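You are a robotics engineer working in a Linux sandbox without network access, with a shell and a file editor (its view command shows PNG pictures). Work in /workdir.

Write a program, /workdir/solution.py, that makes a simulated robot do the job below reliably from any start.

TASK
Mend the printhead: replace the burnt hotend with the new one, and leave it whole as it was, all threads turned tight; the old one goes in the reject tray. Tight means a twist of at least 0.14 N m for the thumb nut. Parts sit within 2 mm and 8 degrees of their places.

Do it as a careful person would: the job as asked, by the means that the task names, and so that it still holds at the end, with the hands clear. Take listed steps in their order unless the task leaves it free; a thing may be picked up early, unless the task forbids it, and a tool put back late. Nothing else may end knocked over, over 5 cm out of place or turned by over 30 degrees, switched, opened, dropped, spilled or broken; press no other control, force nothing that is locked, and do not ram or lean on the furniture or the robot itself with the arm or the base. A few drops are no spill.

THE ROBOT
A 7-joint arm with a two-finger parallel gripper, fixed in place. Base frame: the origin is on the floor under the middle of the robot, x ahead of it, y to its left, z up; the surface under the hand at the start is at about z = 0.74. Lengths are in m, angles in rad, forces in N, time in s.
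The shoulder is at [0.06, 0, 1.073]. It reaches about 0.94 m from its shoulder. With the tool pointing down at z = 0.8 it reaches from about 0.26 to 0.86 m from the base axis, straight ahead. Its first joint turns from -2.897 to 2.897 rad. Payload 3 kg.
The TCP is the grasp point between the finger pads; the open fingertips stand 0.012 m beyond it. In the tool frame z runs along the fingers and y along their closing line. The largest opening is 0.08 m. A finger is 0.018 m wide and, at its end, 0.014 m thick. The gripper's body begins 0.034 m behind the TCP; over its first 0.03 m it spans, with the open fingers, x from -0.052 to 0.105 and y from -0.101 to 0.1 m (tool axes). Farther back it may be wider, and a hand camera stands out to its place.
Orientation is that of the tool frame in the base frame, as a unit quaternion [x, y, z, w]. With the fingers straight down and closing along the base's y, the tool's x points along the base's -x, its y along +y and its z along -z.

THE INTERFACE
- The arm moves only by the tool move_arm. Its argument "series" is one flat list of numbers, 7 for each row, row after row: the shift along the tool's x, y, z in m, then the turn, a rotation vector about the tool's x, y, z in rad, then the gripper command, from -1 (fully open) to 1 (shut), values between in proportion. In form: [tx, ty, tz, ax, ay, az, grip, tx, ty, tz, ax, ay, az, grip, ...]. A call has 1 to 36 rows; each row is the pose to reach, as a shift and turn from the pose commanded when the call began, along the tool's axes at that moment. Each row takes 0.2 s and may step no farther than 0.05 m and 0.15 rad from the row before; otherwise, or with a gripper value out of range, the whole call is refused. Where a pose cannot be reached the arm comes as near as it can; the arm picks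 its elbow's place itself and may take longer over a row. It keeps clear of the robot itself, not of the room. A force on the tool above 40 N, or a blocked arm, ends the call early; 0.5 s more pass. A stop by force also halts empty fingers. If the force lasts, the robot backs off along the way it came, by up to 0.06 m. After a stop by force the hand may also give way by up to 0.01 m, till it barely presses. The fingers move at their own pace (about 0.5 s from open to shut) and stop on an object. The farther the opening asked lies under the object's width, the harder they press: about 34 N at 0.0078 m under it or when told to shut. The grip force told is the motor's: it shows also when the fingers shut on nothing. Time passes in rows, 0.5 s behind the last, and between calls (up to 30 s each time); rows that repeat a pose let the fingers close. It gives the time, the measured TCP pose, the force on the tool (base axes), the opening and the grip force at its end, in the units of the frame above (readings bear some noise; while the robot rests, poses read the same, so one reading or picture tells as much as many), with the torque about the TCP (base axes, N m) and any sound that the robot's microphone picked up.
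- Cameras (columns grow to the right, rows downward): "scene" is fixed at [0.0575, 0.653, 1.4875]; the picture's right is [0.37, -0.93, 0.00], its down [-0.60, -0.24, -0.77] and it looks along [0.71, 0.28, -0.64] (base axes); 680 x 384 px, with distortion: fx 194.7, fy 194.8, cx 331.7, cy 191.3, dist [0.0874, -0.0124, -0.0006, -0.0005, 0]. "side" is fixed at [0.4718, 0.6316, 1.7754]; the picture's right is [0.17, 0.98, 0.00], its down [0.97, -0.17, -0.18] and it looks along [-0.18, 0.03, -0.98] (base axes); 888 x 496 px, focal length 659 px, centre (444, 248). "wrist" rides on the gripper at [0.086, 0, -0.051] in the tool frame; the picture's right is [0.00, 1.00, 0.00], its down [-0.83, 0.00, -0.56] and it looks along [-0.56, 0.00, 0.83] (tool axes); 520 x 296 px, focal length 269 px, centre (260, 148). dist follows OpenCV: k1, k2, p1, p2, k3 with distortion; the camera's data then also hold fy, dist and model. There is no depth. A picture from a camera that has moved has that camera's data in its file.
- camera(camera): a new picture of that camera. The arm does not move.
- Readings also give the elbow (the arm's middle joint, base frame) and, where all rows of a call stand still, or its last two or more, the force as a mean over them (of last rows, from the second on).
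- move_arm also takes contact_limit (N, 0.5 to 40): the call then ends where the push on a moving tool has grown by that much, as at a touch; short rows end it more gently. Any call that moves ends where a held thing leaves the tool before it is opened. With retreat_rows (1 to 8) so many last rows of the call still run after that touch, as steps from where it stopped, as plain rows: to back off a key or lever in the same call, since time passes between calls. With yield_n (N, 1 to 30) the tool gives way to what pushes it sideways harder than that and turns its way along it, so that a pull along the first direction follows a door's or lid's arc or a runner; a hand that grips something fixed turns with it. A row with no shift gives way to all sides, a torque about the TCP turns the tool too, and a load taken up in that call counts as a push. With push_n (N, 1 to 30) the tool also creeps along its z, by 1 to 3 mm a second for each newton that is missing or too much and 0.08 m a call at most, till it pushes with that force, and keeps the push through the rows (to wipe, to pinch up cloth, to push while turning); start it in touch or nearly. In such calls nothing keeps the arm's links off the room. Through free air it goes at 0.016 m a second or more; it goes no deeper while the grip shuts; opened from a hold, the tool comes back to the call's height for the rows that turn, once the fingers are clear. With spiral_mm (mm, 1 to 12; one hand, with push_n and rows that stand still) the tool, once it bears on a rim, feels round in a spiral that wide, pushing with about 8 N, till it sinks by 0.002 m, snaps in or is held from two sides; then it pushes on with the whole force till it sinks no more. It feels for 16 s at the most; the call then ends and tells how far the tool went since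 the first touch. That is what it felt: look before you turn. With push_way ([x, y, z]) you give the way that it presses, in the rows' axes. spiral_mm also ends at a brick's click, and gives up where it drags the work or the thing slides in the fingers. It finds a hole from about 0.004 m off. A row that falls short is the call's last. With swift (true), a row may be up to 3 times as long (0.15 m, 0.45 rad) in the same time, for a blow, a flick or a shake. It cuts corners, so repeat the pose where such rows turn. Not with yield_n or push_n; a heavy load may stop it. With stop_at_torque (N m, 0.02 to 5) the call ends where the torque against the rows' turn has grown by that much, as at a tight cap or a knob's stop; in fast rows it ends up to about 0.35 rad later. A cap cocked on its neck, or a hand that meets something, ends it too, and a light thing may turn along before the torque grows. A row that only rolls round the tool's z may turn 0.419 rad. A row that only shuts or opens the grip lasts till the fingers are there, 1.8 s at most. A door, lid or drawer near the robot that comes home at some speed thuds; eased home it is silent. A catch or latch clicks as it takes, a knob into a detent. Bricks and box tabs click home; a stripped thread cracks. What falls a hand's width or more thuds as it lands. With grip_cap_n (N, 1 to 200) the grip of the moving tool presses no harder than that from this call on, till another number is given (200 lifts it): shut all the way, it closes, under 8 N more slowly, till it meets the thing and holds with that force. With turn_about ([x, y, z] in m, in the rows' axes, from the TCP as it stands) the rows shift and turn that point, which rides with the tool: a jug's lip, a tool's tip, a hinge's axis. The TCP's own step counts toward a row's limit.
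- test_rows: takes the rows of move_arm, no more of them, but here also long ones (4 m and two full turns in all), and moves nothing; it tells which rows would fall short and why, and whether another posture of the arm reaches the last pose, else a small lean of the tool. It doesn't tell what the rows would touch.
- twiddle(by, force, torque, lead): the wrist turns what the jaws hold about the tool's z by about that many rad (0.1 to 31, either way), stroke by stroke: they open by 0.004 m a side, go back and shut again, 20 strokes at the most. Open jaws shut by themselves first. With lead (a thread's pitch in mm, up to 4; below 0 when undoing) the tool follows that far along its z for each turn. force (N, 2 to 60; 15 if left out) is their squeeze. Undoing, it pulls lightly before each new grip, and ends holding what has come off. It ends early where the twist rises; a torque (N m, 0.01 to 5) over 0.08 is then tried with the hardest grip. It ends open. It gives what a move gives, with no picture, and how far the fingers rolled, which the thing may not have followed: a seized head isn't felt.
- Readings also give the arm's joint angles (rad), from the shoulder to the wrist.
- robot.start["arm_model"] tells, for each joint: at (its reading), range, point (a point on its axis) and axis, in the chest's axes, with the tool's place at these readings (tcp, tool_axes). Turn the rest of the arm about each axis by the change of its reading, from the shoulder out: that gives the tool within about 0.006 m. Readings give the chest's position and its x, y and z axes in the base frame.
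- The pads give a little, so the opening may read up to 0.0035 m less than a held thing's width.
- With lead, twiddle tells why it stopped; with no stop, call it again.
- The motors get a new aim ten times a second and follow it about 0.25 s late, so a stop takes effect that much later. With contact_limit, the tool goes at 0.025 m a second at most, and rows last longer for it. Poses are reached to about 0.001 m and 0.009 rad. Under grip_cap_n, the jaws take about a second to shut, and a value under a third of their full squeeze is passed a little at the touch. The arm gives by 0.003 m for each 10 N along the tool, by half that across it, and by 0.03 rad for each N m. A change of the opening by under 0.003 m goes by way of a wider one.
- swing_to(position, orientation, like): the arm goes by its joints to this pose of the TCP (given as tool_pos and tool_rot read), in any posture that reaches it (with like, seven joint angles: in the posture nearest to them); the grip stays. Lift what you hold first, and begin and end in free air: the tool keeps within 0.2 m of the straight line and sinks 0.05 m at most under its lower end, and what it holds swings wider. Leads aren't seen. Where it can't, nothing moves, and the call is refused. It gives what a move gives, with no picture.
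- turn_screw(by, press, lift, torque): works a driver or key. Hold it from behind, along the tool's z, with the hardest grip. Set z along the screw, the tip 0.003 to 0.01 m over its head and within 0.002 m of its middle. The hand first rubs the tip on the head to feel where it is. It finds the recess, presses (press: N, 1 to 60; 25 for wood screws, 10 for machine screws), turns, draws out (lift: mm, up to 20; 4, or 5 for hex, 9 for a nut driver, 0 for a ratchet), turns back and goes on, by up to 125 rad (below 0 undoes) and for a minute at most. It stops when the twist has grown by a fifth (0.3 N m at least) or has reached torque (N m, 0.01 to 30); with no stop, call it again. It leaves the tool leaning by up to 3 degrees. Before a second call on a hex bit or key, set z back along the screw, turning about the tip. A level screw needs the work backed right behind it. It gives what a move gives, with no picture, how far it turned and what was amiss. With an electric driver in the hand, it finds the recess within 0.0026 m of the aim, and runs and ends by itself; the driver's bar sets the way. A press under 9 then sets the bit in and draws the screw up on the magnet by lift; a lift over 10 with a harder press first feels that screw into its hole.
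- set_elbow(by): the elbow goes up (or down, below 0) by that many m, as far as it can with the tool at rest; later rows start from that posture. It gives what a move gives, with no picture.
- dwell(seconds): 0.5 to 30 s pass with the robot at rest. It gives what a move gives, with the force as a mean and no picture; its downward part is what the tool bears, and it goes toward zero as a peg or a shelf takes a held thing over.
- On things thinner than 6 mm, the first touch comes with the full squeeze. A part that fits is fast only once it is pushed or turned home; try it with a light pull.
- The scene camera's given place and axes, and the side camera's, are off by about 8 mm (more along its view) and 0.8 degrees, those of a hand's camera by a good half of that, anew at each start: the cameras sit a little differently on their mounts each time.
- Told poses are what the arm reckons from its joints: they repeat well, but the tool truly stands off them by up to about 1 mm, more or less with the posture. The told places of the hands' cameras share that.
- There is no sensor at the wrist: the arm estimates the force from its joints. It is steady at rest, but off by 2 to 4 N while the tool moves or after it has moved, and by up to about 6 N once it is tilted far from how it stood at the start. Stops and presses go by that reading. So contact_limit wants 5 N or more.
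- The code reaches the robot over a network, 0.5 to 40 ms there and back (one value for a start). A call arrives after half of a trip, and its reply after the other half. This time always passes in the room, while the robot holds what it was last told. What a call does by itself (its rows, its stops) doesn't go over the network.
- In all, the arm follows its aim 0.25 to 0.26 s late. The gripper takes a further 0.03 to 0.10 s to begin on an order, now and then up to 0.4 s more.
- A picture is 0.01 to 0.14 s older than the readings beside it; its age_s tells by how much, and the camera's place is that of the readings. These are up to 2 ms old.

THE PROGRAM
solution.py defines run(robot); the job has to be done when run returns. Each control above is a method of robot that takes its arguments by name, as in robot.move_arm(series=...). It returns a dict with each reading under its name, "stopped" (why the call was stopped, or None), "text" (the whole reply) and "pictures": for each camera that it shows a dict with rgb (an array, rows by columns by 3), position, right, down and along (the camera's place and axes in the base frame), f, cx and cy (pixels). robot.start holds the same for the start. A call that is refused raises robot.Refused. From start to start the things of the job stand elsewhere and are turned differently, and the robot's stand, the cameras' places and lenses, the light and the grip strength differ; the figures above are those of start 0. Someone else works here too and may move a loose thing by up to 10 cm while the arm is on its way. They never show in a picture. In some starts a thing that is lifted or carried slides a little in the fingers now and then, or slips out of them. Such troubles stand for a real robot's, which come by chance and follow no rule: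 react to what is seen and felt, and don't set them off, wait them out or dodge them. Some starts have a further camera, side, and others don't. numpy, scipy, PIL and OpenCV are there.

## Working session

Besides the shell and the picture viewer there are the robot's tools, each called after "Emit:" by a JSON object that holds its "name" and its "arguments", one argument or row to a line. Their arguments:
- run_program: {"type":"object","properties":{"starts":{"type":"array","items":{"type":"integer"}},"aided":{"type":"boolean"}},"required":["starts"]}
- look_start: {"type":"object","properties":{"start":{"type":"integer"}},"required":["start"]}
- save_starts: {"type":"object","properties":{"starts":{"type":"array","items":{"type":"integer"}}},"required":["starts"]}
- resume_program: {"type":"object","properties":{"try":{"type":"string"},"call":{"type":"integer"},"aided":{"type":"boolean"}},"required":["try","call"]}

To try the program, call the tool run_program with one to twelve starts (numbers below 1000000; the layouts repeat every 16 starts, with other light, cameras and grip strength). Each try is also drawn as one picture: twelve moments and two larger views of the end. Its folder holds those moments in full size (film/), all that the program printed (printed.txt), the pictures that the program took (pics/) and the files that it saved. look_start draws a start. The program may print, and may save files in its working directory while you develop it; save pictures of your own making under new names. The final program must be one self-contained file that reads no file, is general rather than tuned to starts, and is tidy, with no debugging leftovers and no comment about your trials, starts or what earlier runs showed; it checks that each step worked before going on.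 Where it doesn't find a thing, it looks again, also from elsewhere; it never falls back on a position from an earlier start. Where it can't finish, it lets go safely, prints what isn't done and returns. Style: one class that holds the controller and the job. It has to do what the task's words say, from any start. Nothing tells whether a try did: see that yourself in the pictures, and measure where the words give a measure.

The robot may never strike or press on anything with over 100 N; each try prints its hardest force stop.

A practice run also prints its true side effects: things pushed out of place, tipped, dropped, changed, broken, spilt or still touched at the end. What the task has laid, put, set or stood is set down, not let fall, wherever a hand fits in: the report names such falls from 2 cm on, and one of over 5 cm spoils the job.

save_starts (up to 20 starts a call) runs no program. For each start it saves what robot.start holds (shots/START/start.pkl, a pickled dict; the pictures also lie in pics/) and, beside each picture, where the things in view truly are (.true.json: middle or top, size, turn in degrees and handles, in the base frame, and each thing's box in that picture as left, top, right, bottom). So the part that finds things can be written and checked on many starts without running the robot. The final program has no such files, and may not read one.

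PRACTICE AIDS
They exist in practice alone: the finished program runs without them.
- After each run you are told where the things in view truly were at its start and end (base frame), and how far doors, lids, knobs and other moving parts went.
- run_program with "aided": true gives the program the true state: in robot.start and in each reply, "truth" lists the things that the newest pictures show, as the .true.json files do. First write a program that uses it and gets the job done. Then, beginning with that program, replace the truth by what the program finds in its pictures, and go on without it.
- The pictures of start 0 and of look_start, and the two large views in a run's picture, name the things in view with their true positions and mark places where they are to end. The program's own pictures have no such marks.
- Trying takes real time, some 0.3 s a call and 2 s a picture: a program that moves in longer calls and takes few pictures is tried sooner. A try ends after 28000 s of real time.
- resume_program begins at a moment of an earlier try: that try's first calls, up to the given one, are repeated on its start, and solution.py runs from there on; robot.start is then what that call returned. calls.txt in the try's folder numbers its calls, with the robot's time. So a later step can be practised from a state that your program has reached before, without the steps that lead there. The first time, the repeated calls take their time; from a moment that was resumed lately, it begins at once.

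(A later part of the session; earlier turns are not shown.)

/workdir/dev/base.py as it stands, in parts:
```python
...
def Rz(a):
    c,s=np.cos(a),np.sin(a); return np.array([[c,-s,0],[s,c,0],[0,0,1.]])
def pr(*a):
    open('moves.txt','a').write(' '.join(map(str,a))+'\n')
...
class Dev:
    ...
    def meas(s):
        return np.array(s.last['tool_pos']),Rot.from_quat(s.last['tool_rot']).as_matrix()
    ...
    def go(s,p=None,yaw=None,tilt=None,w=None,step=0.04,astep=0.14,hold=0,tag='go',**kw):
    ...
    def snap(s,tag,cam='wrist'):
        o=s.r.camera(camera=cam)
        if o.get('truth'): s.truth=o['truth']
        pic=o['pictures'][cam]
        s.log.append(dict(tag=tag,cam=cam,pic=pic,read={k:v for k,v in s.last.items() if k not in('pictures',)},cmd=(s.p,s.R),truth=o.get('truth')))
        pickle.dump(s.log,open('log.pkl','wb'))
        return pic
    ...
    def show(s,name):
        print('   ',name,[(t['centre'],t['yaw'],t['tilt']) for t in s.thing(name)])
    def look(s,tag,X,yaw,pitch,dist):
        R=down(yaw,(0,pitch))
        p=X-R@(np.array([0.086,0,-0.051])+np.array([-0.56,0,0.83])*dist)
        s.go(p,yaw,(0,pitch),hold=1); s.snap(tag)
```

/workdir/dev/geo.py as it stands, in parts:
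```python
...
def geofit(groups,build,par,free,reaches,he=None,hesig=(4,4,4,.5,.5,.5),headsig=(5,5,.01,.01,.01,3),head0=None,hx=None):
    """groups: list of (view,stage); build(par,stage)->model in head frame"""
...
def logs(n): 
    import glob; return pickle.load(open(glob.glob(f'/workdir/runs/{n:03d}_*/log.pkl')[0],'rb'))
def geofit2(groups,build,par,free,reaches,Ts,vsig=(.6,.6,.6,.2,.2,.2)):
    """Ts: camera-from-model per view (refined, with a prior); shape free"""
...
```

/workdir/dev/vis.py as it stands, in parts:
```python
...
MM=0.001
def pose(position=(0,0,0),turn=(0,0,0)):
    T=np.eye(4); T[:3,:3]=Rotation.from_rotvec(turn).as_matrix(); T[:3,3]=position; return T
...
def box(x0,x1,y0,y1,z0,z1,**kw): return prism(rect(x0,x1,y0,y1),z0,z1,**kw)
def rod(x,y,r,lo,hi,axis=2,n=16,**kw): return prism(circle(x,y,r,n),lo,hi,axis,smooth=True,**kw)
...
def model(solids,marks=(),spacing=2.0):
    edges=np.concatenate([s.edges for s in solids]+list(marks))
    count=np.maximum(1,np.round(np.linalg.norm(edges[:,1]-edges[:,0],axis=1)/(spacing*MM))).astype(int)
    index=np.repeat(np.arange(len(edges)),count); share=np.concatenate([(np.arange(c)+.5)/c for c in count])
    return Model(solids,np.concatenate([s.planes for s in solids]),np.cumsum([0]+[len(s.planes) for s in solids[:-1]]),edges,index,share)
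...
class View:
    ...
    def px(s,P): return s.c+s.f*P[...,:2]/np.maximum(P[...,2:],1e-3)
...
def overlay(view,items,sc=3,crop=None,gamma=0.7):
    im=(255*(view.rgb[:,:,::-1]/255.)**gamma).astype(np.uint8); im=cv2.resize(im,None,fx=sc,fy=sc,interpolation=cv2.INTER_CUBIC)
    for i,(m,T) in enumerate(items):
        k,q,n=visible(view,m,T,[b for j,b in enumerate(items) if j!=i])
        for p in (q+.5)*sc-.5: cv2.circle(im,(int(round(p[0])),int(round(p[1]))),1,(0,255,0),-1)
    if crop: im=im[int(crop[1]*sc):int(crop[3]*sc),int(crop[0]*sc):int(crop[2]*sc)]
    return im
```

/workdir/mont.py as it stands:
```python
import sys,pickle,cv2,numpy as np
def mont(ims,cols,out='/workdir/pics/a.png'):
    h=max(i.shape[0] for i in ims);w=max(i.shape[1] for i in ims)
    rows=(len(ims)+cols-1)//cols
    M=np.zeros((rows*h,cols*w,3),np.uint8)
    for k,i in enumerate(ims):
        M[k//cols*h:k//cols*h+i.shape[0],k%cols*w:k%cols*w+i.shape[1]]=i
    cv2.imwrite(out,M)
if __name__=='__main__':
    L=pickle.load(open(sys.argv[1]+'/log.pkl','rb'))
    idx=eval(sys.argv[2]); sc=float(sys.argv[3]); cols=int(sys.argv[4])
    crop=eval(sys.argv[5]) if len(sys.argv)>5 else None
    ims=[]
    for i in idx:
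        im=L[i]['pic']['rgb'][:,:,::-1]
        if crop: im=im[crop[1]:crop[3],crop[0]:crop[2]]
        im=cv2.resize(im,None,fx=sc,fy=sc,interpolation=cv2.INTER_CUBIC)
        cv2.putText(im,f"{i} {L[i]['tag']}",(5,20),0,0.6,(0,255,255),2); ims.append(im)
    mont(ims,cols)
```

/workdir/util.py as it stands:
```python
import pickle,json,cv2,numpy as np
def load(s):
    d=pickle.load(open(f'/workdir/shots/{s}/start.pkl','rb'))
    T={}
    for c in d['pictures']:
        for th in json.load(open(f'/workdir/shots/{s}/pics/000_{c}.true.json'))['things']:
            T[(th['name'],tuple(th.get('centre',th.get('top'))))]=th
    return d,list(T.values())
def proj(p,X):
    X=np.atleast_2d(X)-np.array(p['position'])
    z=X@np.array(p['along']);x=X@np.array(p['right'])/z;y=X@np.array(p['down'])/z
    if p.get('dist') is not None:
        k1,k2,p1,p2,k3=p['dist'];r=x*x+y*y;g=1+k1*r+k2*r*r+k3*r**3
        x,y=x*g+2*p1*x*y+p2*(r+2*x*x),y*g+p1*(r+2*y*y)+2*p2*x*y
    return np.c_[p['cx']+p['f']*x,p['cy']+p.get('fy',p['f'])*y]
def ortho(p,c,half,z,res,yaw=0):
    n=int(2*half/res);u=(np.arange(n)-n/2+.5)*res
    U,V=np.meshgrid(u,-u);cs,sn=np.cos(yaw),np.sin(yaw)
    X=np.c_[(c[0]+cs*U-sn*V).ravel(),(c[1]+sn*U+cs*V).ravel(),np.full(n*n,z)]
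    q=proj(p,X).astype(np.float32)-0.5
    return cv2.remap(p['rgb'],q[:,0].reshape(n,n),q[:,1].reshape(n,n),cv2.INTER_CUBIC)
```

View /workdir/pics/a.png

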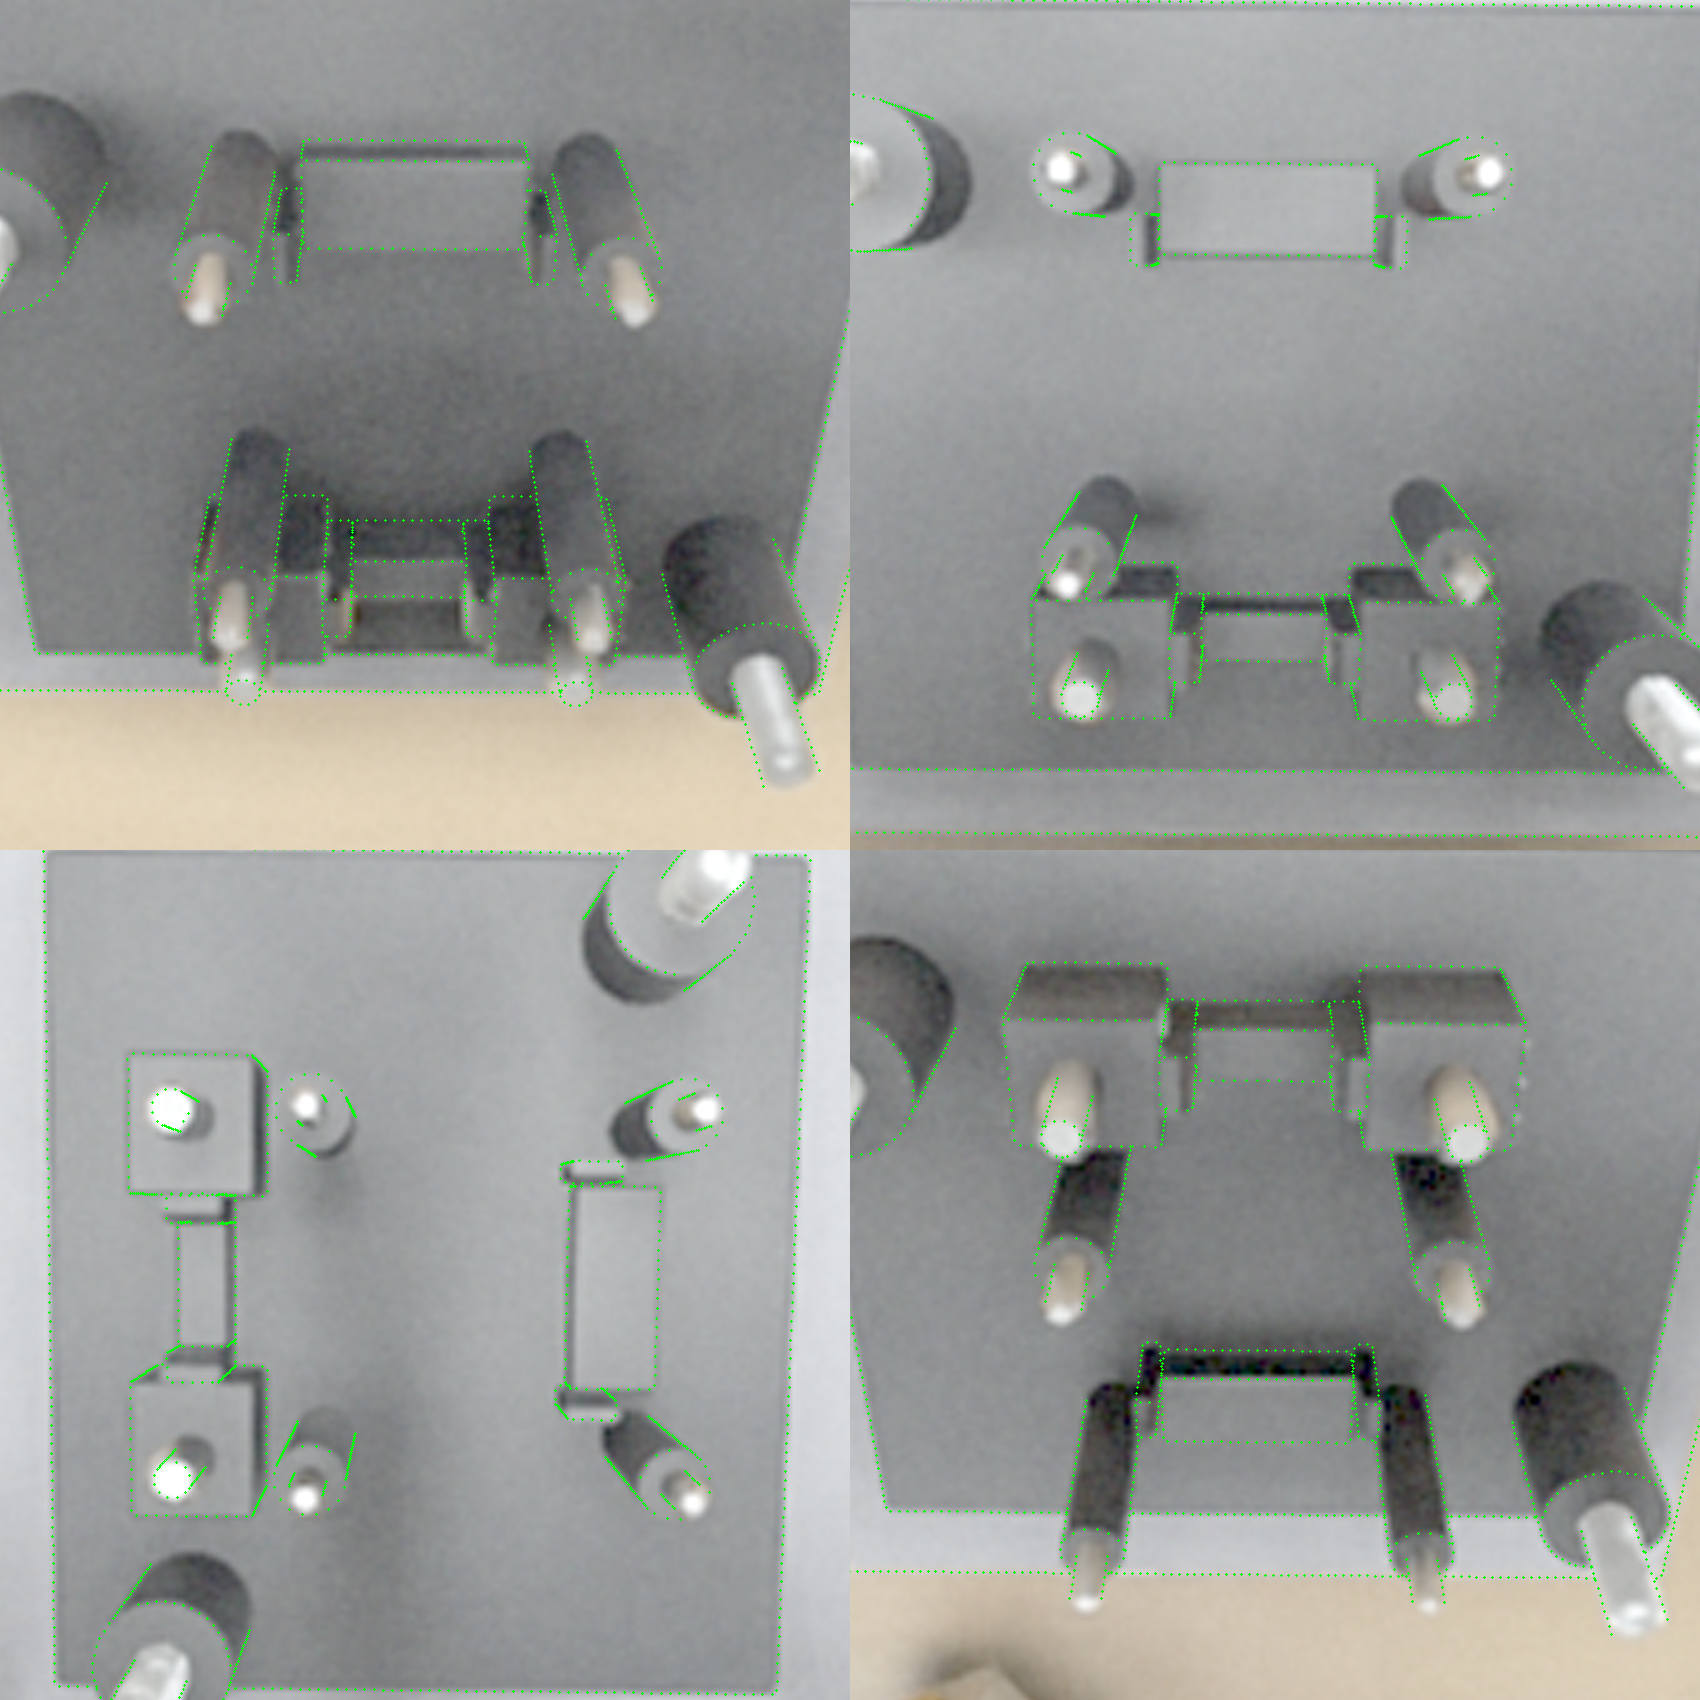

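```bash
cd /workdir/dev; cat > g4.py <<'E'
from geo import *
par=dict(bx=10,bz=8,by0=-26,by1=-15,f0=-12,fp=3.4,ft=1.2,hr=11,c0=13,c1=18,c2=24,c3=28,c4=30,cr=8,gr=6,tr=4,nr=3.7,ny=-29,core=5,br=1.5)
def build(p,st):
    g=type('P',(),p)
    S=[box(-g.bx,g.bx,g.by0,g.by1,-g.bz,g.bz),rod(0,0,g.cr,g.c0,g.c1,1,24),rod(0,0,g.gr,g.c1,g.c2,1,24),rod(0,0,g.cr,g.c2,g.c3,1,24),rod(0,0,g.tr,g.c3,g.c4,1,24),rod(0,0,g.nr,g.ny,g.by0,1,12)]
    S+=[rod(0,0,g.hr,g.f0,g.c0,1,24)]
    return model(S,[],1.0)
if __name__=='__main__':
    L=logs(2); G=[(View(L[i]['pic']),'e') for i in range(16,24)]
    x,_=pickle.load(open('g1.pkl','rb')); D=pose(x[:3]*MM,np.radians(x[3:6]))
    H0=pose((0.619,0.045,0.751),(0,0,np.radians(120)))@pose((0,0.001,0))
    x2,p,it=geofit(G,build,par,[],[8,6,4,3,2],he=x[:6],hesig=np.full(6,.01),headsig=(3,3,1,2,5,3),head0=H0)
    H1=H0@pose(x2[6:9]*MM,np.radians(x2[9:12])); print(H1.round(4), np.degrees(Rotation.from_matrix(H1[:3,:3]).as_euler('ZXY')))
    p,it=geofit2(G,build,par,[k for k in par if k not in('c2','fp','ft','core','br')],[3,2,2,1.5],[i[2] for i in it])
    ims=[]
    for v,m,T in it:
        c=v.px(T[:3,3]); ims.append(overlay(v,[(m,T)],4,(max(0,c[0]-70),max(0,c[1]-70),c[0]+70,c[1]+70),0.7))
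    mont(ims,3)
E
time python3 g4.py
```

```text
med 0.562 n 3284 he [-1.34  6.2   1.9   0.32  0.14 -0.22] head [ 0.35 -0.73 -0.75  1.02  0.8  -0.1 ]
{}
[[-0.4986 -0.8668  0.0084  0.6186]
 [ 0.8667 -0.4983  0.021   0.0452]
 [-0.014   0.0177  0.9997  0.7503]
 [ 0.      0.      0.      1.    ]] [119.89602632   1.01654767   0.80275116]
med 0.326 view sd [0.12 0.14 0.09 0.01 0.   0.02] mean [-0.04  0.    0.03 -0.01 -0.   -0.01]
{'bx': 9.55, 'bz': 7.86, 'by0': -25.37, 'by1': -15.17, 'f0': -11.98, 'hr': 10.83, 'c0': 12.77, 'c1': 18.02, 'c3': 28.03, 'c4': 30.4, 'cr': 7.77, 'gr': 6.0, 'tr': 3.84, 'nr': 3.8, 'ny': -29.1}
real	0m1.457s
user	0m1.496s
sys	0m0.123s
```

View /workdir/pics/a.png

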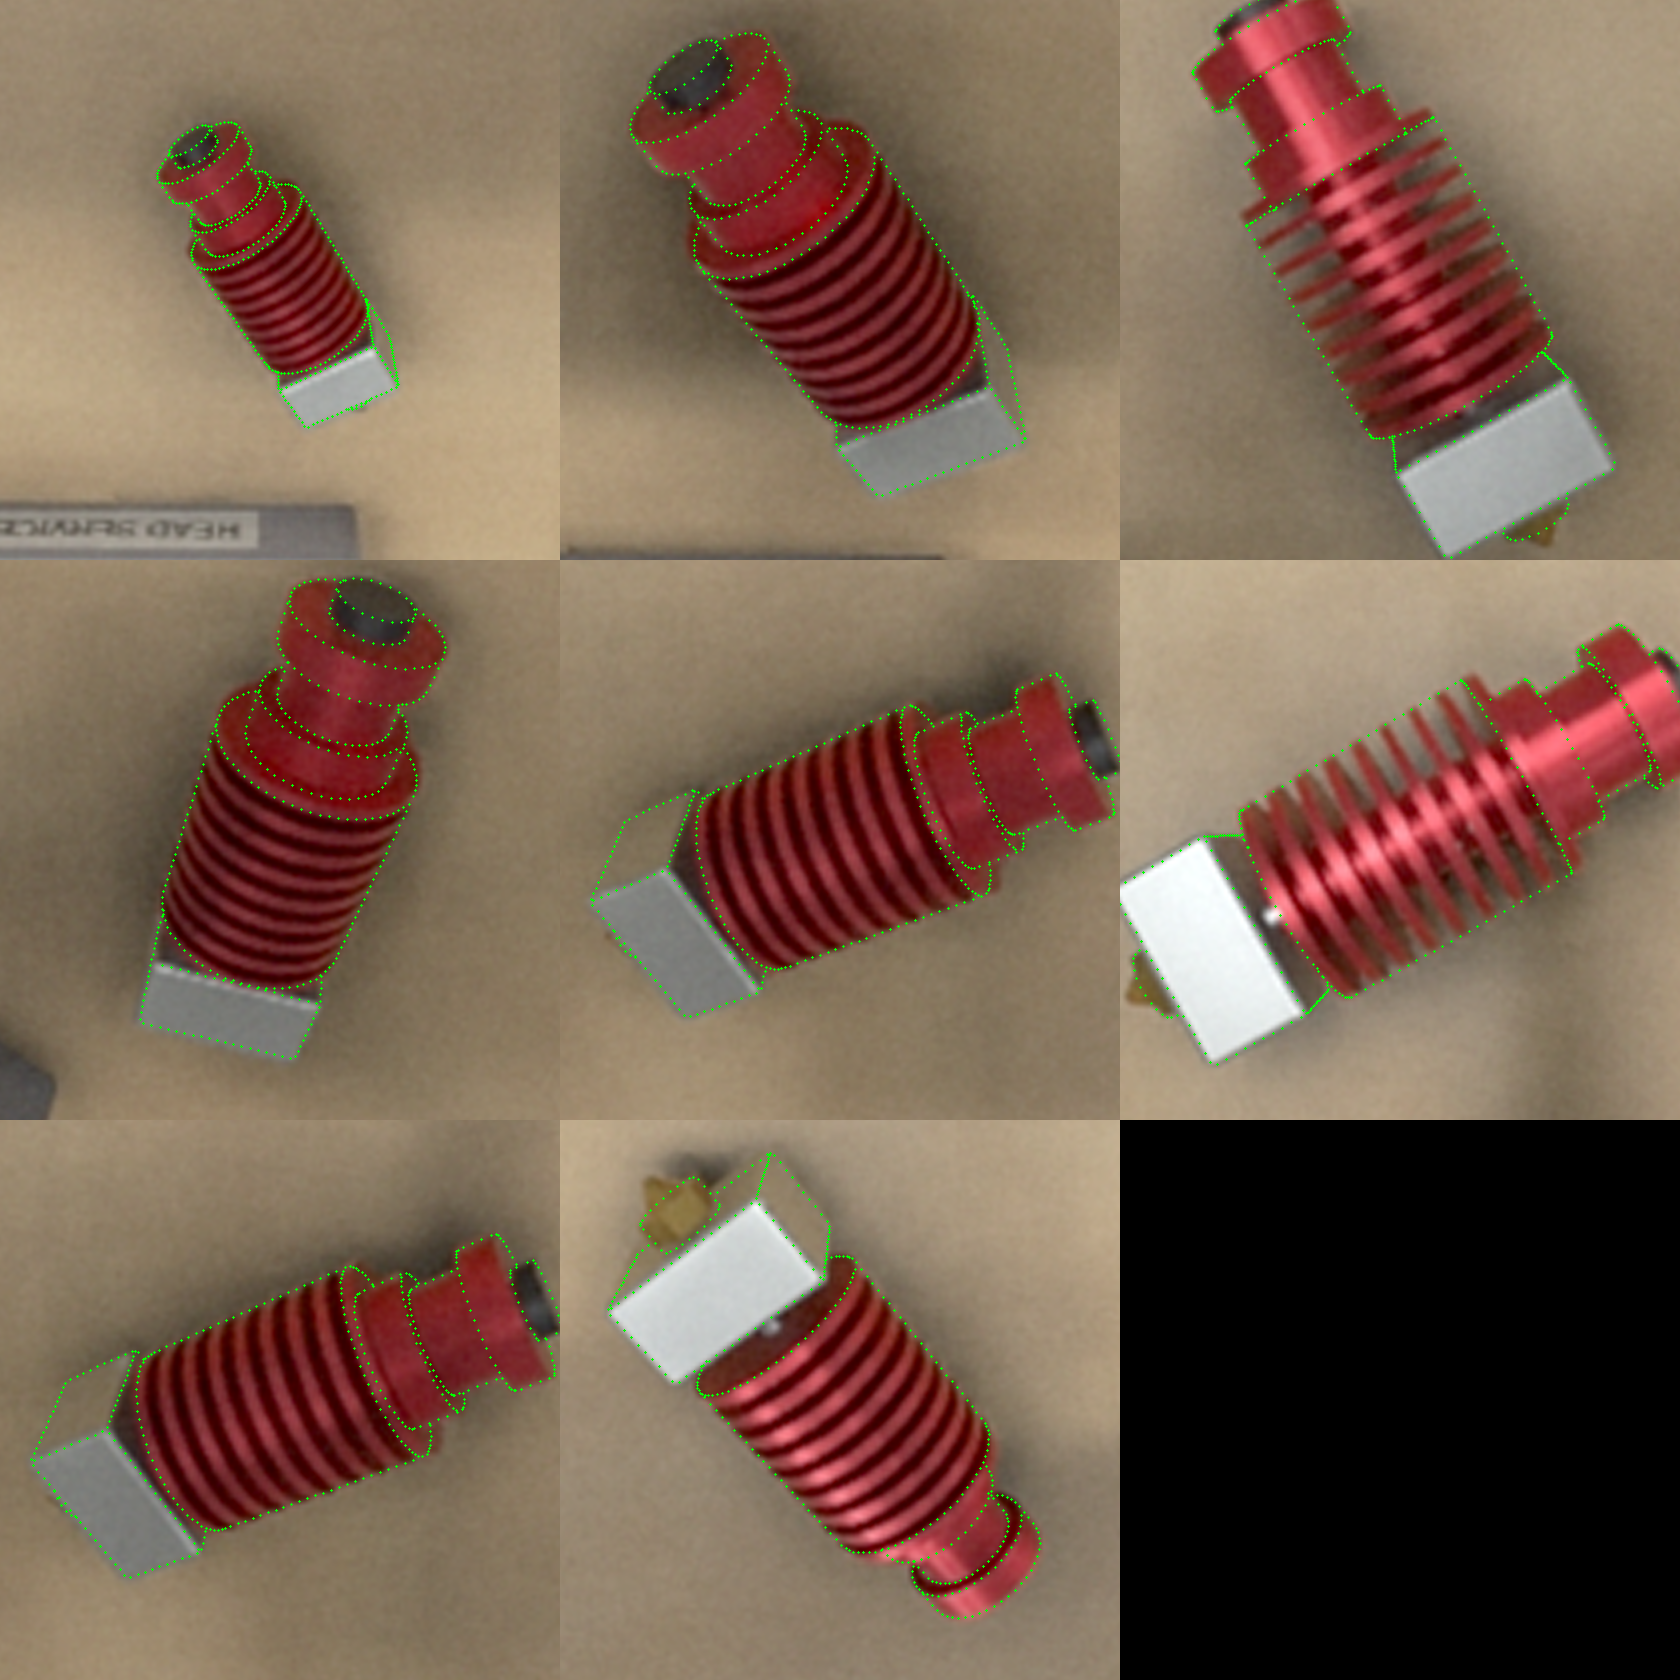

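Emit:
{"name": "save_starts", "arguments": {
  "starts": [16,17,18,19,20,21,22,23,24,25,26,27,28,29,30,31,43,59,75,91]
}}

```text
shots/16: start.pkl, pics/000_scene.true.json, pics/000_wrist.true.json, pics/000_side.true.json
shots/17: start.pkl, pics/000_scene.true.json, pics/000_wrist.true.json, pics/000_side.true.json
shots/18: start.pkl, pics/000_scene.true.json, pics/000_wrist.true.json, pics/000_side.true.json
shots/19: start.pkl, pics/000_scene.true.json, pics/000_wrist.true.json, pics/000_side.true.json
shots/20: start.pkl, pics/000_scene.true.json, pics/000_wrist.true.json, pics/000_side.true.json
shots/21: start.pkl, pics/000_scene.true.json, pics/000_wrist.true.json, pics/000_side.true.json
shots/22: start.pkl, pics/000_scene.true.json, pics/000_wrist.true.json, pics/000_side.true.json
shots/23: start.pkl, pics/000_scene.true.json, pics/000_wrist.true.json, pics/000_side.true.json
shots/24: start.pkl, pics/000_scene.true.json, pics/000_wrist.true.json, pics/000_side.true.json
shots/25: start.pkl, pics/000_scene.true.json, pics/000_wrist.true.json, pics/000_side.true.json
shots/26: start.pkl, pics/000_scene.true.json, pics/000_wrist.true.json, pics/000_side.true.json
shots/27: start.pkl, pics/000_scene.true.json, pics/000_wrist.true.json, pics/000_side.true.json
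shots/28: start.pkl, pics/000_scene.true.json, pics/000_wrist.true.json, pics/000_side.true.json
shots/29: start.pkl, pics/000_scene.true.json, pics/000_wrist.true.json, pics/000_side.true.json
shots/30: start.pkl, pics/000_scene.true.json, pics/000_wrist.true.json, pics/000_side.true.json
shots/31: start.pkl, pics/000_scene.true.json, pics/000_wrist.true.json, pics/000_side.true.json
shots/43: start.pkl, pics/000_scene.true.json, pics/000_wrist.true.json, pics/000_side.true.json
shots/59: start.pkl, pics/000_scene.true.json, pics/000_wrist.true.json, pics/000_side.true.json
shots/75: start.pkl, pics/000_scene.true.json, pics/000_wrist.true.json, pics/000_side.true.json
shots/91: start.pkl, pics/000_scene.true.json, pics/000_wrist.true.json, pics/000_side.true.json
```

```bash
cd /workdir; python3 - <<'E'
from util import *
for s in list(range(16)):
  for k in (s,s+16)+((43,59,75,91) if s==11 else ()):
    d,T=load(k)
    f=lambda n:[(t['centre'],t['yaw'],t.get('tilt')) for t in T if t['name']==n]
    print(k,list(d['pictures']),f('slatted cowl'),f('new hotend'),f('reject tray'),f('hotend rest'))
E
```

```text
0 ['scene', 'wrist', 'side'] [([0.405, 0.631, 0.791], -45.0, 0)] [([0.261, 0.703, 0.751], 60.0, 21)] [([0.531, 0.504, 0.752], -148.0, 0)] []
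16 ['scene', 'wrist', 'side'] [([0.405, 0.631, 0.791], -45.0, 0)] [([0.261, 0.703, 0.751], 60.0, 21)] [] []
1 ['scene', 'wrist', 'side'] [([0.37, 0.525, 0.791], -45.0, 0)] [([0.187, 0.521, 0.751], -39.0, 162)] [] []
17 ['scene', 'wrist', 'side'] [([0.37, 0.525, 0.791], -45.0, 0)] [([0.187, 0.521, 0.751], -39.0, 162)] [([0.499, 0.503, 0.752], -114.0, 0)] [([0.243, 0.446, 0.752], -63.0, 0)]
2 ['scene', 'wrist', 'side'] [([0.476, 0.631, 0.791], -45.0, 0)] [([0.447, 0.765, 0.751], 11.0, 11)] [([0.606, 0.529, 0.752], -143.0, 0)] []
18 ['scene', 'wrist', 'side'] [([0.476, 0.631, 0.791], -45.0, 0)] [([0.447, 0.765, 0.751], 11.0, 11)] [] [([0.387, 0.756, 0.752], -82.0, 0)]
3 ['scene', 'wrist', 'side'] [([0.511, 0.596, 0.791], -45.0, 0)] [([0.343, 0.773, 0.751], 175.0, 163)] [([0.516, 0.413, 0.752], -49.0, 0)] [([0.45, 0.756, 0.752], -55.0, 0)]
19 ['scene', 'wrist', 'side'] [([0.511, 0.596, 0.791], -45.0, 0)] [([0.343, 0.773, 0.751], 175.0, 163)] [([0.516, 0.413, 0.752], -49.0, 0)] [([0.45, 0.756, 0.752], -55.0, 0)]
4 ['scene', 'wrist', 'side'] [([0.441, 0.667, 0.791], -45.0, 0)] [([0.366, 0.689, 0.752], -55.0, 8)] [([0.51, 0.538, 0.752], -67.0, 0)] [([0.315, 0.781, 0.752], -45.0, 0)]
20 ['scene', 'wrist', 'side'] [([0.44, 0.667, 0.791], -45.0, 0)] [([0.366, 0.689, 0.752], -55.0, 8)] [([0.51, 0.538, 0.752], -67.0, 0)] []
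5 ['scene', 'wrist', 'side'] [([0.783, 0.16, 0.791], -90.0, 0)] [([0.874, 0.33, 0.751], -148.0, 0)] [] []
21 ['scene', 'wrist', 'side'] [([0.783, 0.16, 0.791], -90.0, 0)] [([0.874, 0.33, 0.751], -149.0, 0)] [] []
6 ['scene', 'wrist', 'side'] [([0.733, 0.01, 0.791], -90.0, 0)] [([0.627, 0.149, 0.751], 176.0, 0)] [] []
22 ['scene', 'wrist', 'side'] [([0.733, 0.01, 0.791], -90.0, 0)] [([0.627, 0.149, 0.751], 176.0, 0)] [([0.602, -0.004, 0.752], -46.0, 0)] []
7 ['scene', 'wrist', 'side'] [([0.733, 0.01, 0.791], -90.0, 0)] [([0.619, 0.045, 0.751], 120.0, 0)] [] []
23 ['scene', 'wrist', 'side'] [([0.733, 0.01, 0.791], -90.0, 0)] [([0.619, 0.045, 0.751], 120.0, 0)] [([0.667, -0.138, 0.752], -21.0, 0)] [([0.725, 0.18, 0.752], -90.0, 0)]
8 ['scene', 'wrist', 'side'] [([0.37, 0.525, 0.791], -45.0, 0)] [([0.47, 0.567, 0.751], 88.0, 0)] [([0.506, 0.419, 0.752], -175.0, 0)] []
24 ['scene', 'wrist', 'side'] [([0.37, 0.525, 0.791], -45.0, 0)] [([0.47, 0.567, 0.751], 88.0, 0)] [([0.506, 0.419, 0.752], -175.0, 0)] []
9 ['scene', 'wrist', 'side'] [([0.405, 0.631, 0.791], -45.0, 0)] [([0.347, 0.53, 0.751], -3.0, 0)] [([0.549, 0.551, 0.752], -75.0, 0)] []
25 ['scene', 'wrist', 'side'] [([0.405, 0.631, 0.791], -45.0, 0)] [([0.347, 0.53, 0.751], -3.0, 0)] [([0.549, 0.551, 0.752], -75.0, 0)] []
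10 ['scene', 'wrist', 'side'] [([0.511, 0.596, 0.791], -45.0, 0)] [([0.331, 0.591, 0.761], -10.0, 11)] [([0.599, 0.464, 0.752], -53.0, 0)] [([0.336, 0.606, 0.752], -12.0, 0)]
26 ['scene', 'wrist', 'side'] [([0.511, 0.596, 0.791], -45.0, 0)] [([0.331, 0.591, 0.761], -10.0, 11)] [] []
11 ['scene', 'wrist', 'side'] [([0.37, 0.667, 0.791], -45.0, 0)] [([0.269, 0.708, 0.752], -148.0, 59)] [([0.399, 0.531, 0.752], -166.0, 0)] []
27 ['scene', 'wrist', 'side'] [([0.37, 0.667, 0.791], -45.0, 0)] [([0.269, 0.708, 0.752], -148.0, 59)] [([0.399, 0.531, 0.752], -166.0, 0)] [([0.19, 0.716, 0.752], -57.0, 0)]
43 ['scene', 'wrist', 'side'] [([0.37, 0.667, 0.791], -45.0, 0)] [([0.269, 0.708, 0.752], -148.0, 59)] [([0.399, 0.532, 0.752], -166.0, 0)] [([0.19, 0.716, 0.752], -57.0, 0)]
59 ['scene', 'wrist', 'side'] [([0.37, 0.667, 0.791], -45.0, 0)] [([0.269, 0.708, 0.752], -148.0, 59)] [([0.399, 0.531, 0.752], -166.0, 0)] []
75 ['scene', 'wrist', 'side'] [([0.37, 0.667, 0.791], -45.0, 0)] [([0.269, 0.708, 0.752], -148.0, 59)] [([0.399, 0.531, 0.752], -166.0, 0)] []
91 ['scene', 'wrist', 'side'] [([0.37, 0.667, 0.791], -45.0, 0)] [([0.269, 0.708, 0.752], -148.0, 59)] [([0.399, 0.532, 0.752], -166.0, 0)] []
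12 ['scene', 'wrist', 'side'] [([0.405, 0.561, 0.791], -45.0, 0)] [([0.216, 0.476, 0.751], -115.0, 4)] [] [([0.21, 0.564, 0.752], -47.0, 0)]
28 ['scene', 'wrist', 'side'] [([0.405, 0.561, 0.791], -45.0, 0)] [([0.216, 0.476, 0.751], -115.0, 4)] [([0.478, 0.388, 0.752], -28.0, 0)] []
13 ['scene', 'wrist', 'side'] [([0.44, 0.525, 0.791], -45.0, 0)] [([0.259, 0.507, 0.762], 139.0, 8)] [] [([0.285, 0.564, 0.752], -83.0, 0)]
29 ['scene', 'wrist', 'side'] [([0.44, 0.525, 0.791], -45.0, 0)] [([0.259, 0.507, 0.762], 139.0, 8)] [] [([0.285, 0.564, 0.752], -83.0, 0)]
14 ['scene', 'wrist', 'side'] [([0.405, 0.631, 0.791], -45.0, 0)] [([0.289, 0.693, 0.751], -132.0, 11)] [] [([0.204, 0.667, 0.752], -23.0, 0)]
30 ['scene', 'wrist', 'side'] [([0.405, 0.631, 0.791], -45.0, 0)] [([0.289, 0.693, 0.751], -132.0, 11)] [] []
15 ['scene', 'wrist', 'side'] [([0.511, 0.596, 0.791], -45.0, 0)] [([0.437, 0.669, 0.751], -123.0, 11)] [] []
31 ['scene', 'wrist', 'side'] [([0.511, 0.596, 0.791], -45.0, 0)] [([0.437, 0.668, 0.751], -123.0, 11)] [] []
```

```bash
cd /workdir; tail -3 runs/008_start7/calls.txt; tail -2 runs/008_start7/moves.txt | cut -c1-200; cat dev/e3.py dev/e4.py; grep -n "stopped\|w 0.05\|w 0.039" runs/005_start7/moves.txt | cut -c1-170 | tail -30
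```

```text
197 291.3 s move_arm
198 291.3 s camera
199 294.3 s move_arm
go t 291.3 [0.6997, 0.0106, 0.8275] F [0.1, 0.9, 1.0] M [-0.25, 0.22, -0.06] w 0.0799 0.0 j7 -2.421 []
go t 294.3 [0.7331, 0.0104, 0.8602] F [0.3, 1.7, -1.1] M [-0.43, 0.08, 0.11] w 0.0799 0.0 j7 -1.419 []
def run(robot):
    d=Dev(robot)
    c=d.thing('slatted cowl')[0]; yaw=np.radians(c['yaw']); C=np.array(c['centre']); C[2]=0
    H=lambda x,y,z: C+Rz(yaw)@np.array([x,y,z])
    psi=yaw+np.pi/2
    d.go(H(0,-0.07,0.95),psi,(0,0))
    N=[np.array(t['centre']) for t in d.thing('thumb nut')]
    for i,n in enumerate(N):
        lo,hi=psi-1.5,psi+3.0
        d.go([n[0],n[1],0.86],lo,w=0.034,hold=1)
        z=0.815
        d.go([n[0],n[1],z],hold=1,step=0.015)
        for k in range(12):
            if k<6:
                d.roll([('w',0),('y',hi),('w',0.034),('y',lo)],grip_cap_n=30); z+=0.0005
                d.go([n[0],n[1],z]) if k%2 else None
                continue
            d.roll([('w',0),('y',hi)])
            o=d.go([n[0],n[1],z+0.008],contact_limit=5,step=0.002,tag='pull')
            d.snap('pull'); d.show('thumb nut')
            if not o['stopped']: break
            z+=0.0005
            d.go([n[0],n[1],z],w=0.034)
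            d.roll([('y',lo)])
        d.go([n[0],n[1],0.86],hold=1,step=0.01)
        P=H(0.04-0.06*i,-0.19,0)
        d.go([P[0],P[1],0.86],psi,hold=1); d.snap('lifted');d.show('thumb nut')
        d.go([P[0],P[1],0.775],hold=1,step=0.02)
        d.go([P[0],P[1],0.76],hold=1,contact_limit=5,step=0.002)
        d.go(w=0.04,hold=1); d.snap('put')
        d.go([P[0],P[1],0.86],hold=1); d.snap('put');d.show('thumb nut')
    X=H(0,0,0.78)
    d.go(H(0,0,0.86),psi,w=0.08)
    d.look('cowl',X,psi,0,0.145)
    d.look('cowl',X,psi+1.57,0,0.145)
    d.look('cowl',X,psi+1.57,-0.35,0.15)
    d.go(H(0,0,0.84),psi,(0,0))
    d.go(H(0,0,0.80),w=0.075,step=0.01,hold=1); d.snap('cowl')
    d.go(w=0.0,hold=1,grip_cap_n=20); d.snap('cowl')
    d.go(H(0,0,0.86),step=0.01,hold=1); d.snap('cowl'); d.show('slatted cowl')
    d.go(H(-0.13,-0.13,0.86))
    d.go(H(-0.13,-0.13,0.77),step=0.02)
    d.go(H(-0.13,-0.13,0.75),contact_limit=5,step=0.002)
    d.go(w=0.08,hold=1)
    d.go(H(-0.13,-0.13,0.86)); d.snap('cowl'); d.show('slatted cowl')
    X=H(0,0,0.775)
    for a,pt,ds in((0,0,0.135),(0,0.4,0.13),(0.8,0,0.135),(1.57,0,0.135),(1.57,0.5,0.135),(1.57,0,0.135),(1.57,-0.4,0.14),(2.3,0,0.135),(3.14,0,0.135)):
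        d.look('fan',X,psi+a,pt,ds)
def run(robot):
    d=Dev(robot)
    yaw=-np.pi/2; C=np.array([0.7327,0.01,0])
    H=lambda x,y,z: C+Rz(yaw)@np.array([x,y,z])
    psi=yaw+np.pi/2
    d.go(H(0,0,0.85),psi,(0,0),w=0.05)
    d.go(H(0,-0.005,0.7995),step=0.01,hold=1,contact_limit=6); d.snap('fan')
    d.go(w=0.0,hold=1,grip_cap_n=15); d.snap('fan')
    d.go(H(0,-0.005,0.86),step=0.01,hold=1); d.snap('fan'); d.show('cooling fan')
    d.go(H(-0.13,-0.21,0.86))
    d.go(H(-0.13,-0.21,0.765),step=0.02)
    d.go(H(-0.13,-0.21,0.745),contact_limit=5,step=0.002)
    d.go(w=0.08,hold=1)
    d.go(H(-0.13,-0.21,0.86)); d.snap('fan'); d.show('cooling fan')
    X=H(0,0,0.775)
    for a,pt,ds in((0,0,0.13),(0,0.4,0.125),(0.8,0,0.13),(1.57,0,0.13),(1.57,0.5,0.13),(1.57,0,0.13),(1.57,-0.4,0.135),(2.3,0,0.13),(3.14,0,0.13),(3.14,-0.4,0.135)):
        d.look('clamp',X,psi+a,pt,ds)
    d.go(H(0,0,0.86),psi+1.57,(0,0))grep: runs/005_start7/moves.txt: No such file or directory
```

```bash
cd /workdir; cat >> dev/base.py <<'E'
    def exact(s,p,n=3,tol=0.0002):
        p=np.array(p,float)
        for _ in range(n):
            m,R=s.meas(); e=p-m
            pr('   err',(e*1000).round(2),np.degrees(Rot.from_matrix(s.R@R.T).as_rotvec()).round(2))
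            if np.linalg.norm(e[:2])<tol: break
            s.go(s.p+e*[1,1,0],hold=1,tag='fix')
E
cat > dev/e7.py <<'E'
def run(robot):
    d=Dev(robot)
    yaw=np.radians(-90.2); C=np.array([0.7333,0.0104,0])
    H=lambda x,y,z: C+Rz(yaw)@np.array([x,y,z])
    psi=yaw+np.pi/2
    hy=np.radians(119.9); P=np.array([0.6186,0.0452,0])+Rz(hy)@[0,-0.005,0]
    d.go([P[0],P[1],0.86],hy-np.pi/2,(0,0),w=0.034,grip_cap_n=200)
    d.go([P[0],P[1],0.765],step=0.03,hold=1); d.exact([P[0],P[1],0.765])
    d.go([d.p[0],d.p[1],0.759],hold=1,contact_limit=5); d.snap('pre')
    o=d.go(w=0.0,hold=1,grip_cap_n=20); d.snap('grip')
    d.go([P[0],P[1],0.86],step=0.03,hold=1); d.snap('up'); d.show('new hotend')
    d.go(H(0,-0.005,0.86),psi+np.pi)
    d.go(H(0,-0.005,0.797),step=0.02,hold=1); d.exact(H(0,-0.005,0.797)); d.snap('over')
    o=d.go(d.p-[0,0,0.016],step=0.002,hold=1,contact_limit=5); d.snap('in'); d.show('new hotend')
    d.go(w=0.03,hold=1,grip_cap_n=200); d.snap('open')
    d.go(H(0,-0.005,0.83),step=0.02); d.show('new hotend')
    d.go(w=0.08)
    d.look('new',H(0,0,0.775),psi+np.pi/2,0,0.13); d.show('new hotend')
    # clamp
    d.go(H(0,0,0.86))
    d.go(H(-0.21,-0.13,0.86),psi+np.pi/2,(0,0),w=0.024)
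    d.go([0.6013,0.2192,0.7626],step=0.03,hold=1); d.exact([0.6013,0.2192,0.7626]); d.snap('pre')
    d.go(w=0.0,hold=1,grip_cap_n=15); d.snap('grip')
    d.go(H(-0.21,-0.13,0.86),step=0.03,hold=1); d.snap('up')
    d.go(H(0,0.021,0.86)); d.go(H(0,0.021,0.814),step=0.02,hold=1); d.exact(H(0,0.021,0.814)); d.snap('over')
    d.go(d.p-[0,0,0.018],step=0.002,hold=1,contact_limit=5); d.snap('in'); d.show('hotend clamp')
    d.go(w=0.02,hold=1,grip_cap_n=200); d.go(H(0,0.021,0.86),step=0.03); d.snap('done'); d.show('hotend clamp')
    # fan
    d.go(H(-0.13,-0.21,0.86),psi,w=0.055)
    F=H(-0.13,-0.21,0.7532)
    d.go(F+[0,0,0.01],step=0.03,hold=1); d.exact(F+[0,0,0.01]); d.go(d.p-[0,0,0.01],hold=1,contact_limit=5);d.snap('pre')
    d.go(w=0.0,hold=1,grip_cap_n=15); d.snap('grip')
    d.go(H(-0.13,-0.21,0.86),step=0.03,hold=1); d.snap('up'); d.show('cooling fan')
    d.go(H(0,-0.005,0.86)); d.go(H(0,-0.005,0.812),step=0.02,hold=1); d.exact(H(0,-0.005,0.812)); d.snap('over')
    d.go(d.p-[0,0,0.016],step=0.002,hold=1,contact_limit=5); d.snap('in'); d.show('cooling fan')
    d.go(w=0.048,hold=1,grip_cap_n=200); d.go(H(0,-0.005,0.86),step=0.03); d.snap('done'); d.show('cooling fan')
    # cowl
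    d.go(H(-0.13,-0.13,0.86),psi,w=0.07)
    F=H(-0.13,-0.13,0.758)
    d.go(F+[0,0,0.01],step=0.03,hold=1); d.exact(F+[0,0,0.01]); d.go(d.p-[0,0,0.01],hold=1,contact_limit=5);d.snap('pre')
    d.go(w=0.0,hold=1,grip_cap_n=20); d.snap('grip')
    d.go(H(-0.13,-0.13,0.86),step=0.03,hold=1); d.snap('up'); d.show('slatted cowl')
    d.go(H(0,0,0.86)); d.go(H(0,0,0.82),step=0.02,hold=1); d.exact(H(0,0,0.82)); d.snap('over')
    d.go(d.p-[0,0,0.024],step=0.002,hold=1,contact_limit=5); d.snap('in'); d.show('slatted cowl')
    d.go(w=0.065,hold=1,grip_cap_n=200); d.go(H(0,0,0.86),step=0.03); d.snap('done'); d.show('slatted cowl')
E
cat dev/base.py dev/e7.py > solution.py
```

```text
(no output)
```

Emit:
{"name": "resume_program", "arguments": {
  "try": "008_start7",
  "call": 199,
  "aided": true
}}

```text
start 7: the program ran to its end; ended at 382 s after 87 calls; force stops 1, the hardest at 40 N; side effects: none; picture: runs/010_start7/film.png
truly, at the start (base frame, m): new hotend middle [0.619, 0.045, 0.751], turned 120.0 degrees; hotend clamp middle [0.754, 0.01, 0.783], turned -90.0 degrees; cooling fan middle [0.726, 0.01, 0.792], turned -90.0 degrees; slatted cowl middle [0.733, 0.01, 0.791], turned -90.0 degrees; thumb nut middle [0.756, 0.045, 0.8], turned -90.0 degrees; thumb nut middle [0.71, -0.025, 0.8], turned -90.0 degrees; burnt hotend middle [0.732, 0.01, 0.776], turned -90.0 degrees; head tray top [0.667, -0.138, 0.744], turned -21.0 degrees; levelling knob middle [0.315, 0.362, 0.747], turned 0.0 degrees; levelling knob middle [0.315, 0.442, 0.747], turned 0.0 degrees; rail wheel middle [0.37, 0.518, 0.745], turned 0.0 degrees; levelling knob middle [0.23, 0.362, 0.747], turned 0.0 degrees; rail wheel middle [0.315, 0.518, 0.745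], turned 0.0 degrees; levelling knob middle [0.23, 0.442, 0.747], turned 0.0 degrees; rail wheel middle [0.26, 0.518, 0.745], turned 0.0 degrees; tall bed spacer middle [0.358, 0.58, 0.749], turned 0.0 degrees
truly, at the end (base frame, m): new hotend middle [0.733, 0.01, 0.776], turned -90.0 degrees; hotend clamp middle [0.621, 0.271, 0.746], turned -90.0 degrees; cooling fan middle [0.726, 0.01, 0.792], turned -91.0 degrees; slatted cowl middle [0.734, 0.009, 0.791], turned -90.0 degrees; thumb nut middle [0.542, -0.03, 0.754], turned -133.0 degrees; thumb nut middle [0.541, 0.029, 0.754], turned -163.0 degrees; burnt hotend middle [0.672, -0.141, 0.755], turned -90.0 degrees; head tray top [0.667, -0.138, 0.744], turned -21.0 degrees; reject tray middle [0.667, -0.138, 0.752], turned -21.0 degrees; hotend rest middle [0.725, 0.18, 0.752], turned -90.0 degrees; planet gear middle [0.72, -0.285, 0.747], turned -56.0 degrees; printhead leaflet middle [1.044, 0.105, 0.873], turned -106.0 degrees; planet gear middle [0.735, -0.36, 0.747], turned -73.0 degrees; ring gear middle [0.86, -0.365, 0.747], turned -90.0 degrees
    new hotend [([0.619, 0.043, 0.852], 120.0, 0)]
    new hotend [([0.732, 0.01, 0.776], -90.0, 0)]
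    new hotend [([0.732, 0.01, 0.776], -90.0, 0)]
    new hotend [([0.732, 0.01, 0.776], -90.0, 0)]
    hotend clamp [([0.621, 0.271, 0.746], -90.0, 0)]
    hotend clamp [([0.621, 0.271, 0.746], -90.0, 0)]
    cooling fan [([0.521, 0.141, 0.852], -91.0, 0)]
    cooling fan [([0.726, 0.01, 0.792], -91.0, 0)]
    cooling fan [([0.726, 0.01, 0.792], -91.0, 0)]
    slatted cowl [([0.605, 0.14, 0.852], -90.0, 0)]
    slatted cowl [([0.734, 0.009, 0.792], -90.0, 0)]
    slatted cowl [([0.734, 0.009, 0.791], -90.0, 0)]
```

```bash
cd /workdir; cut -c1-165 runs/009_start7/moves.txt
```

```text
cut: runs/009_start7/moves.txt: No such file or directory
```

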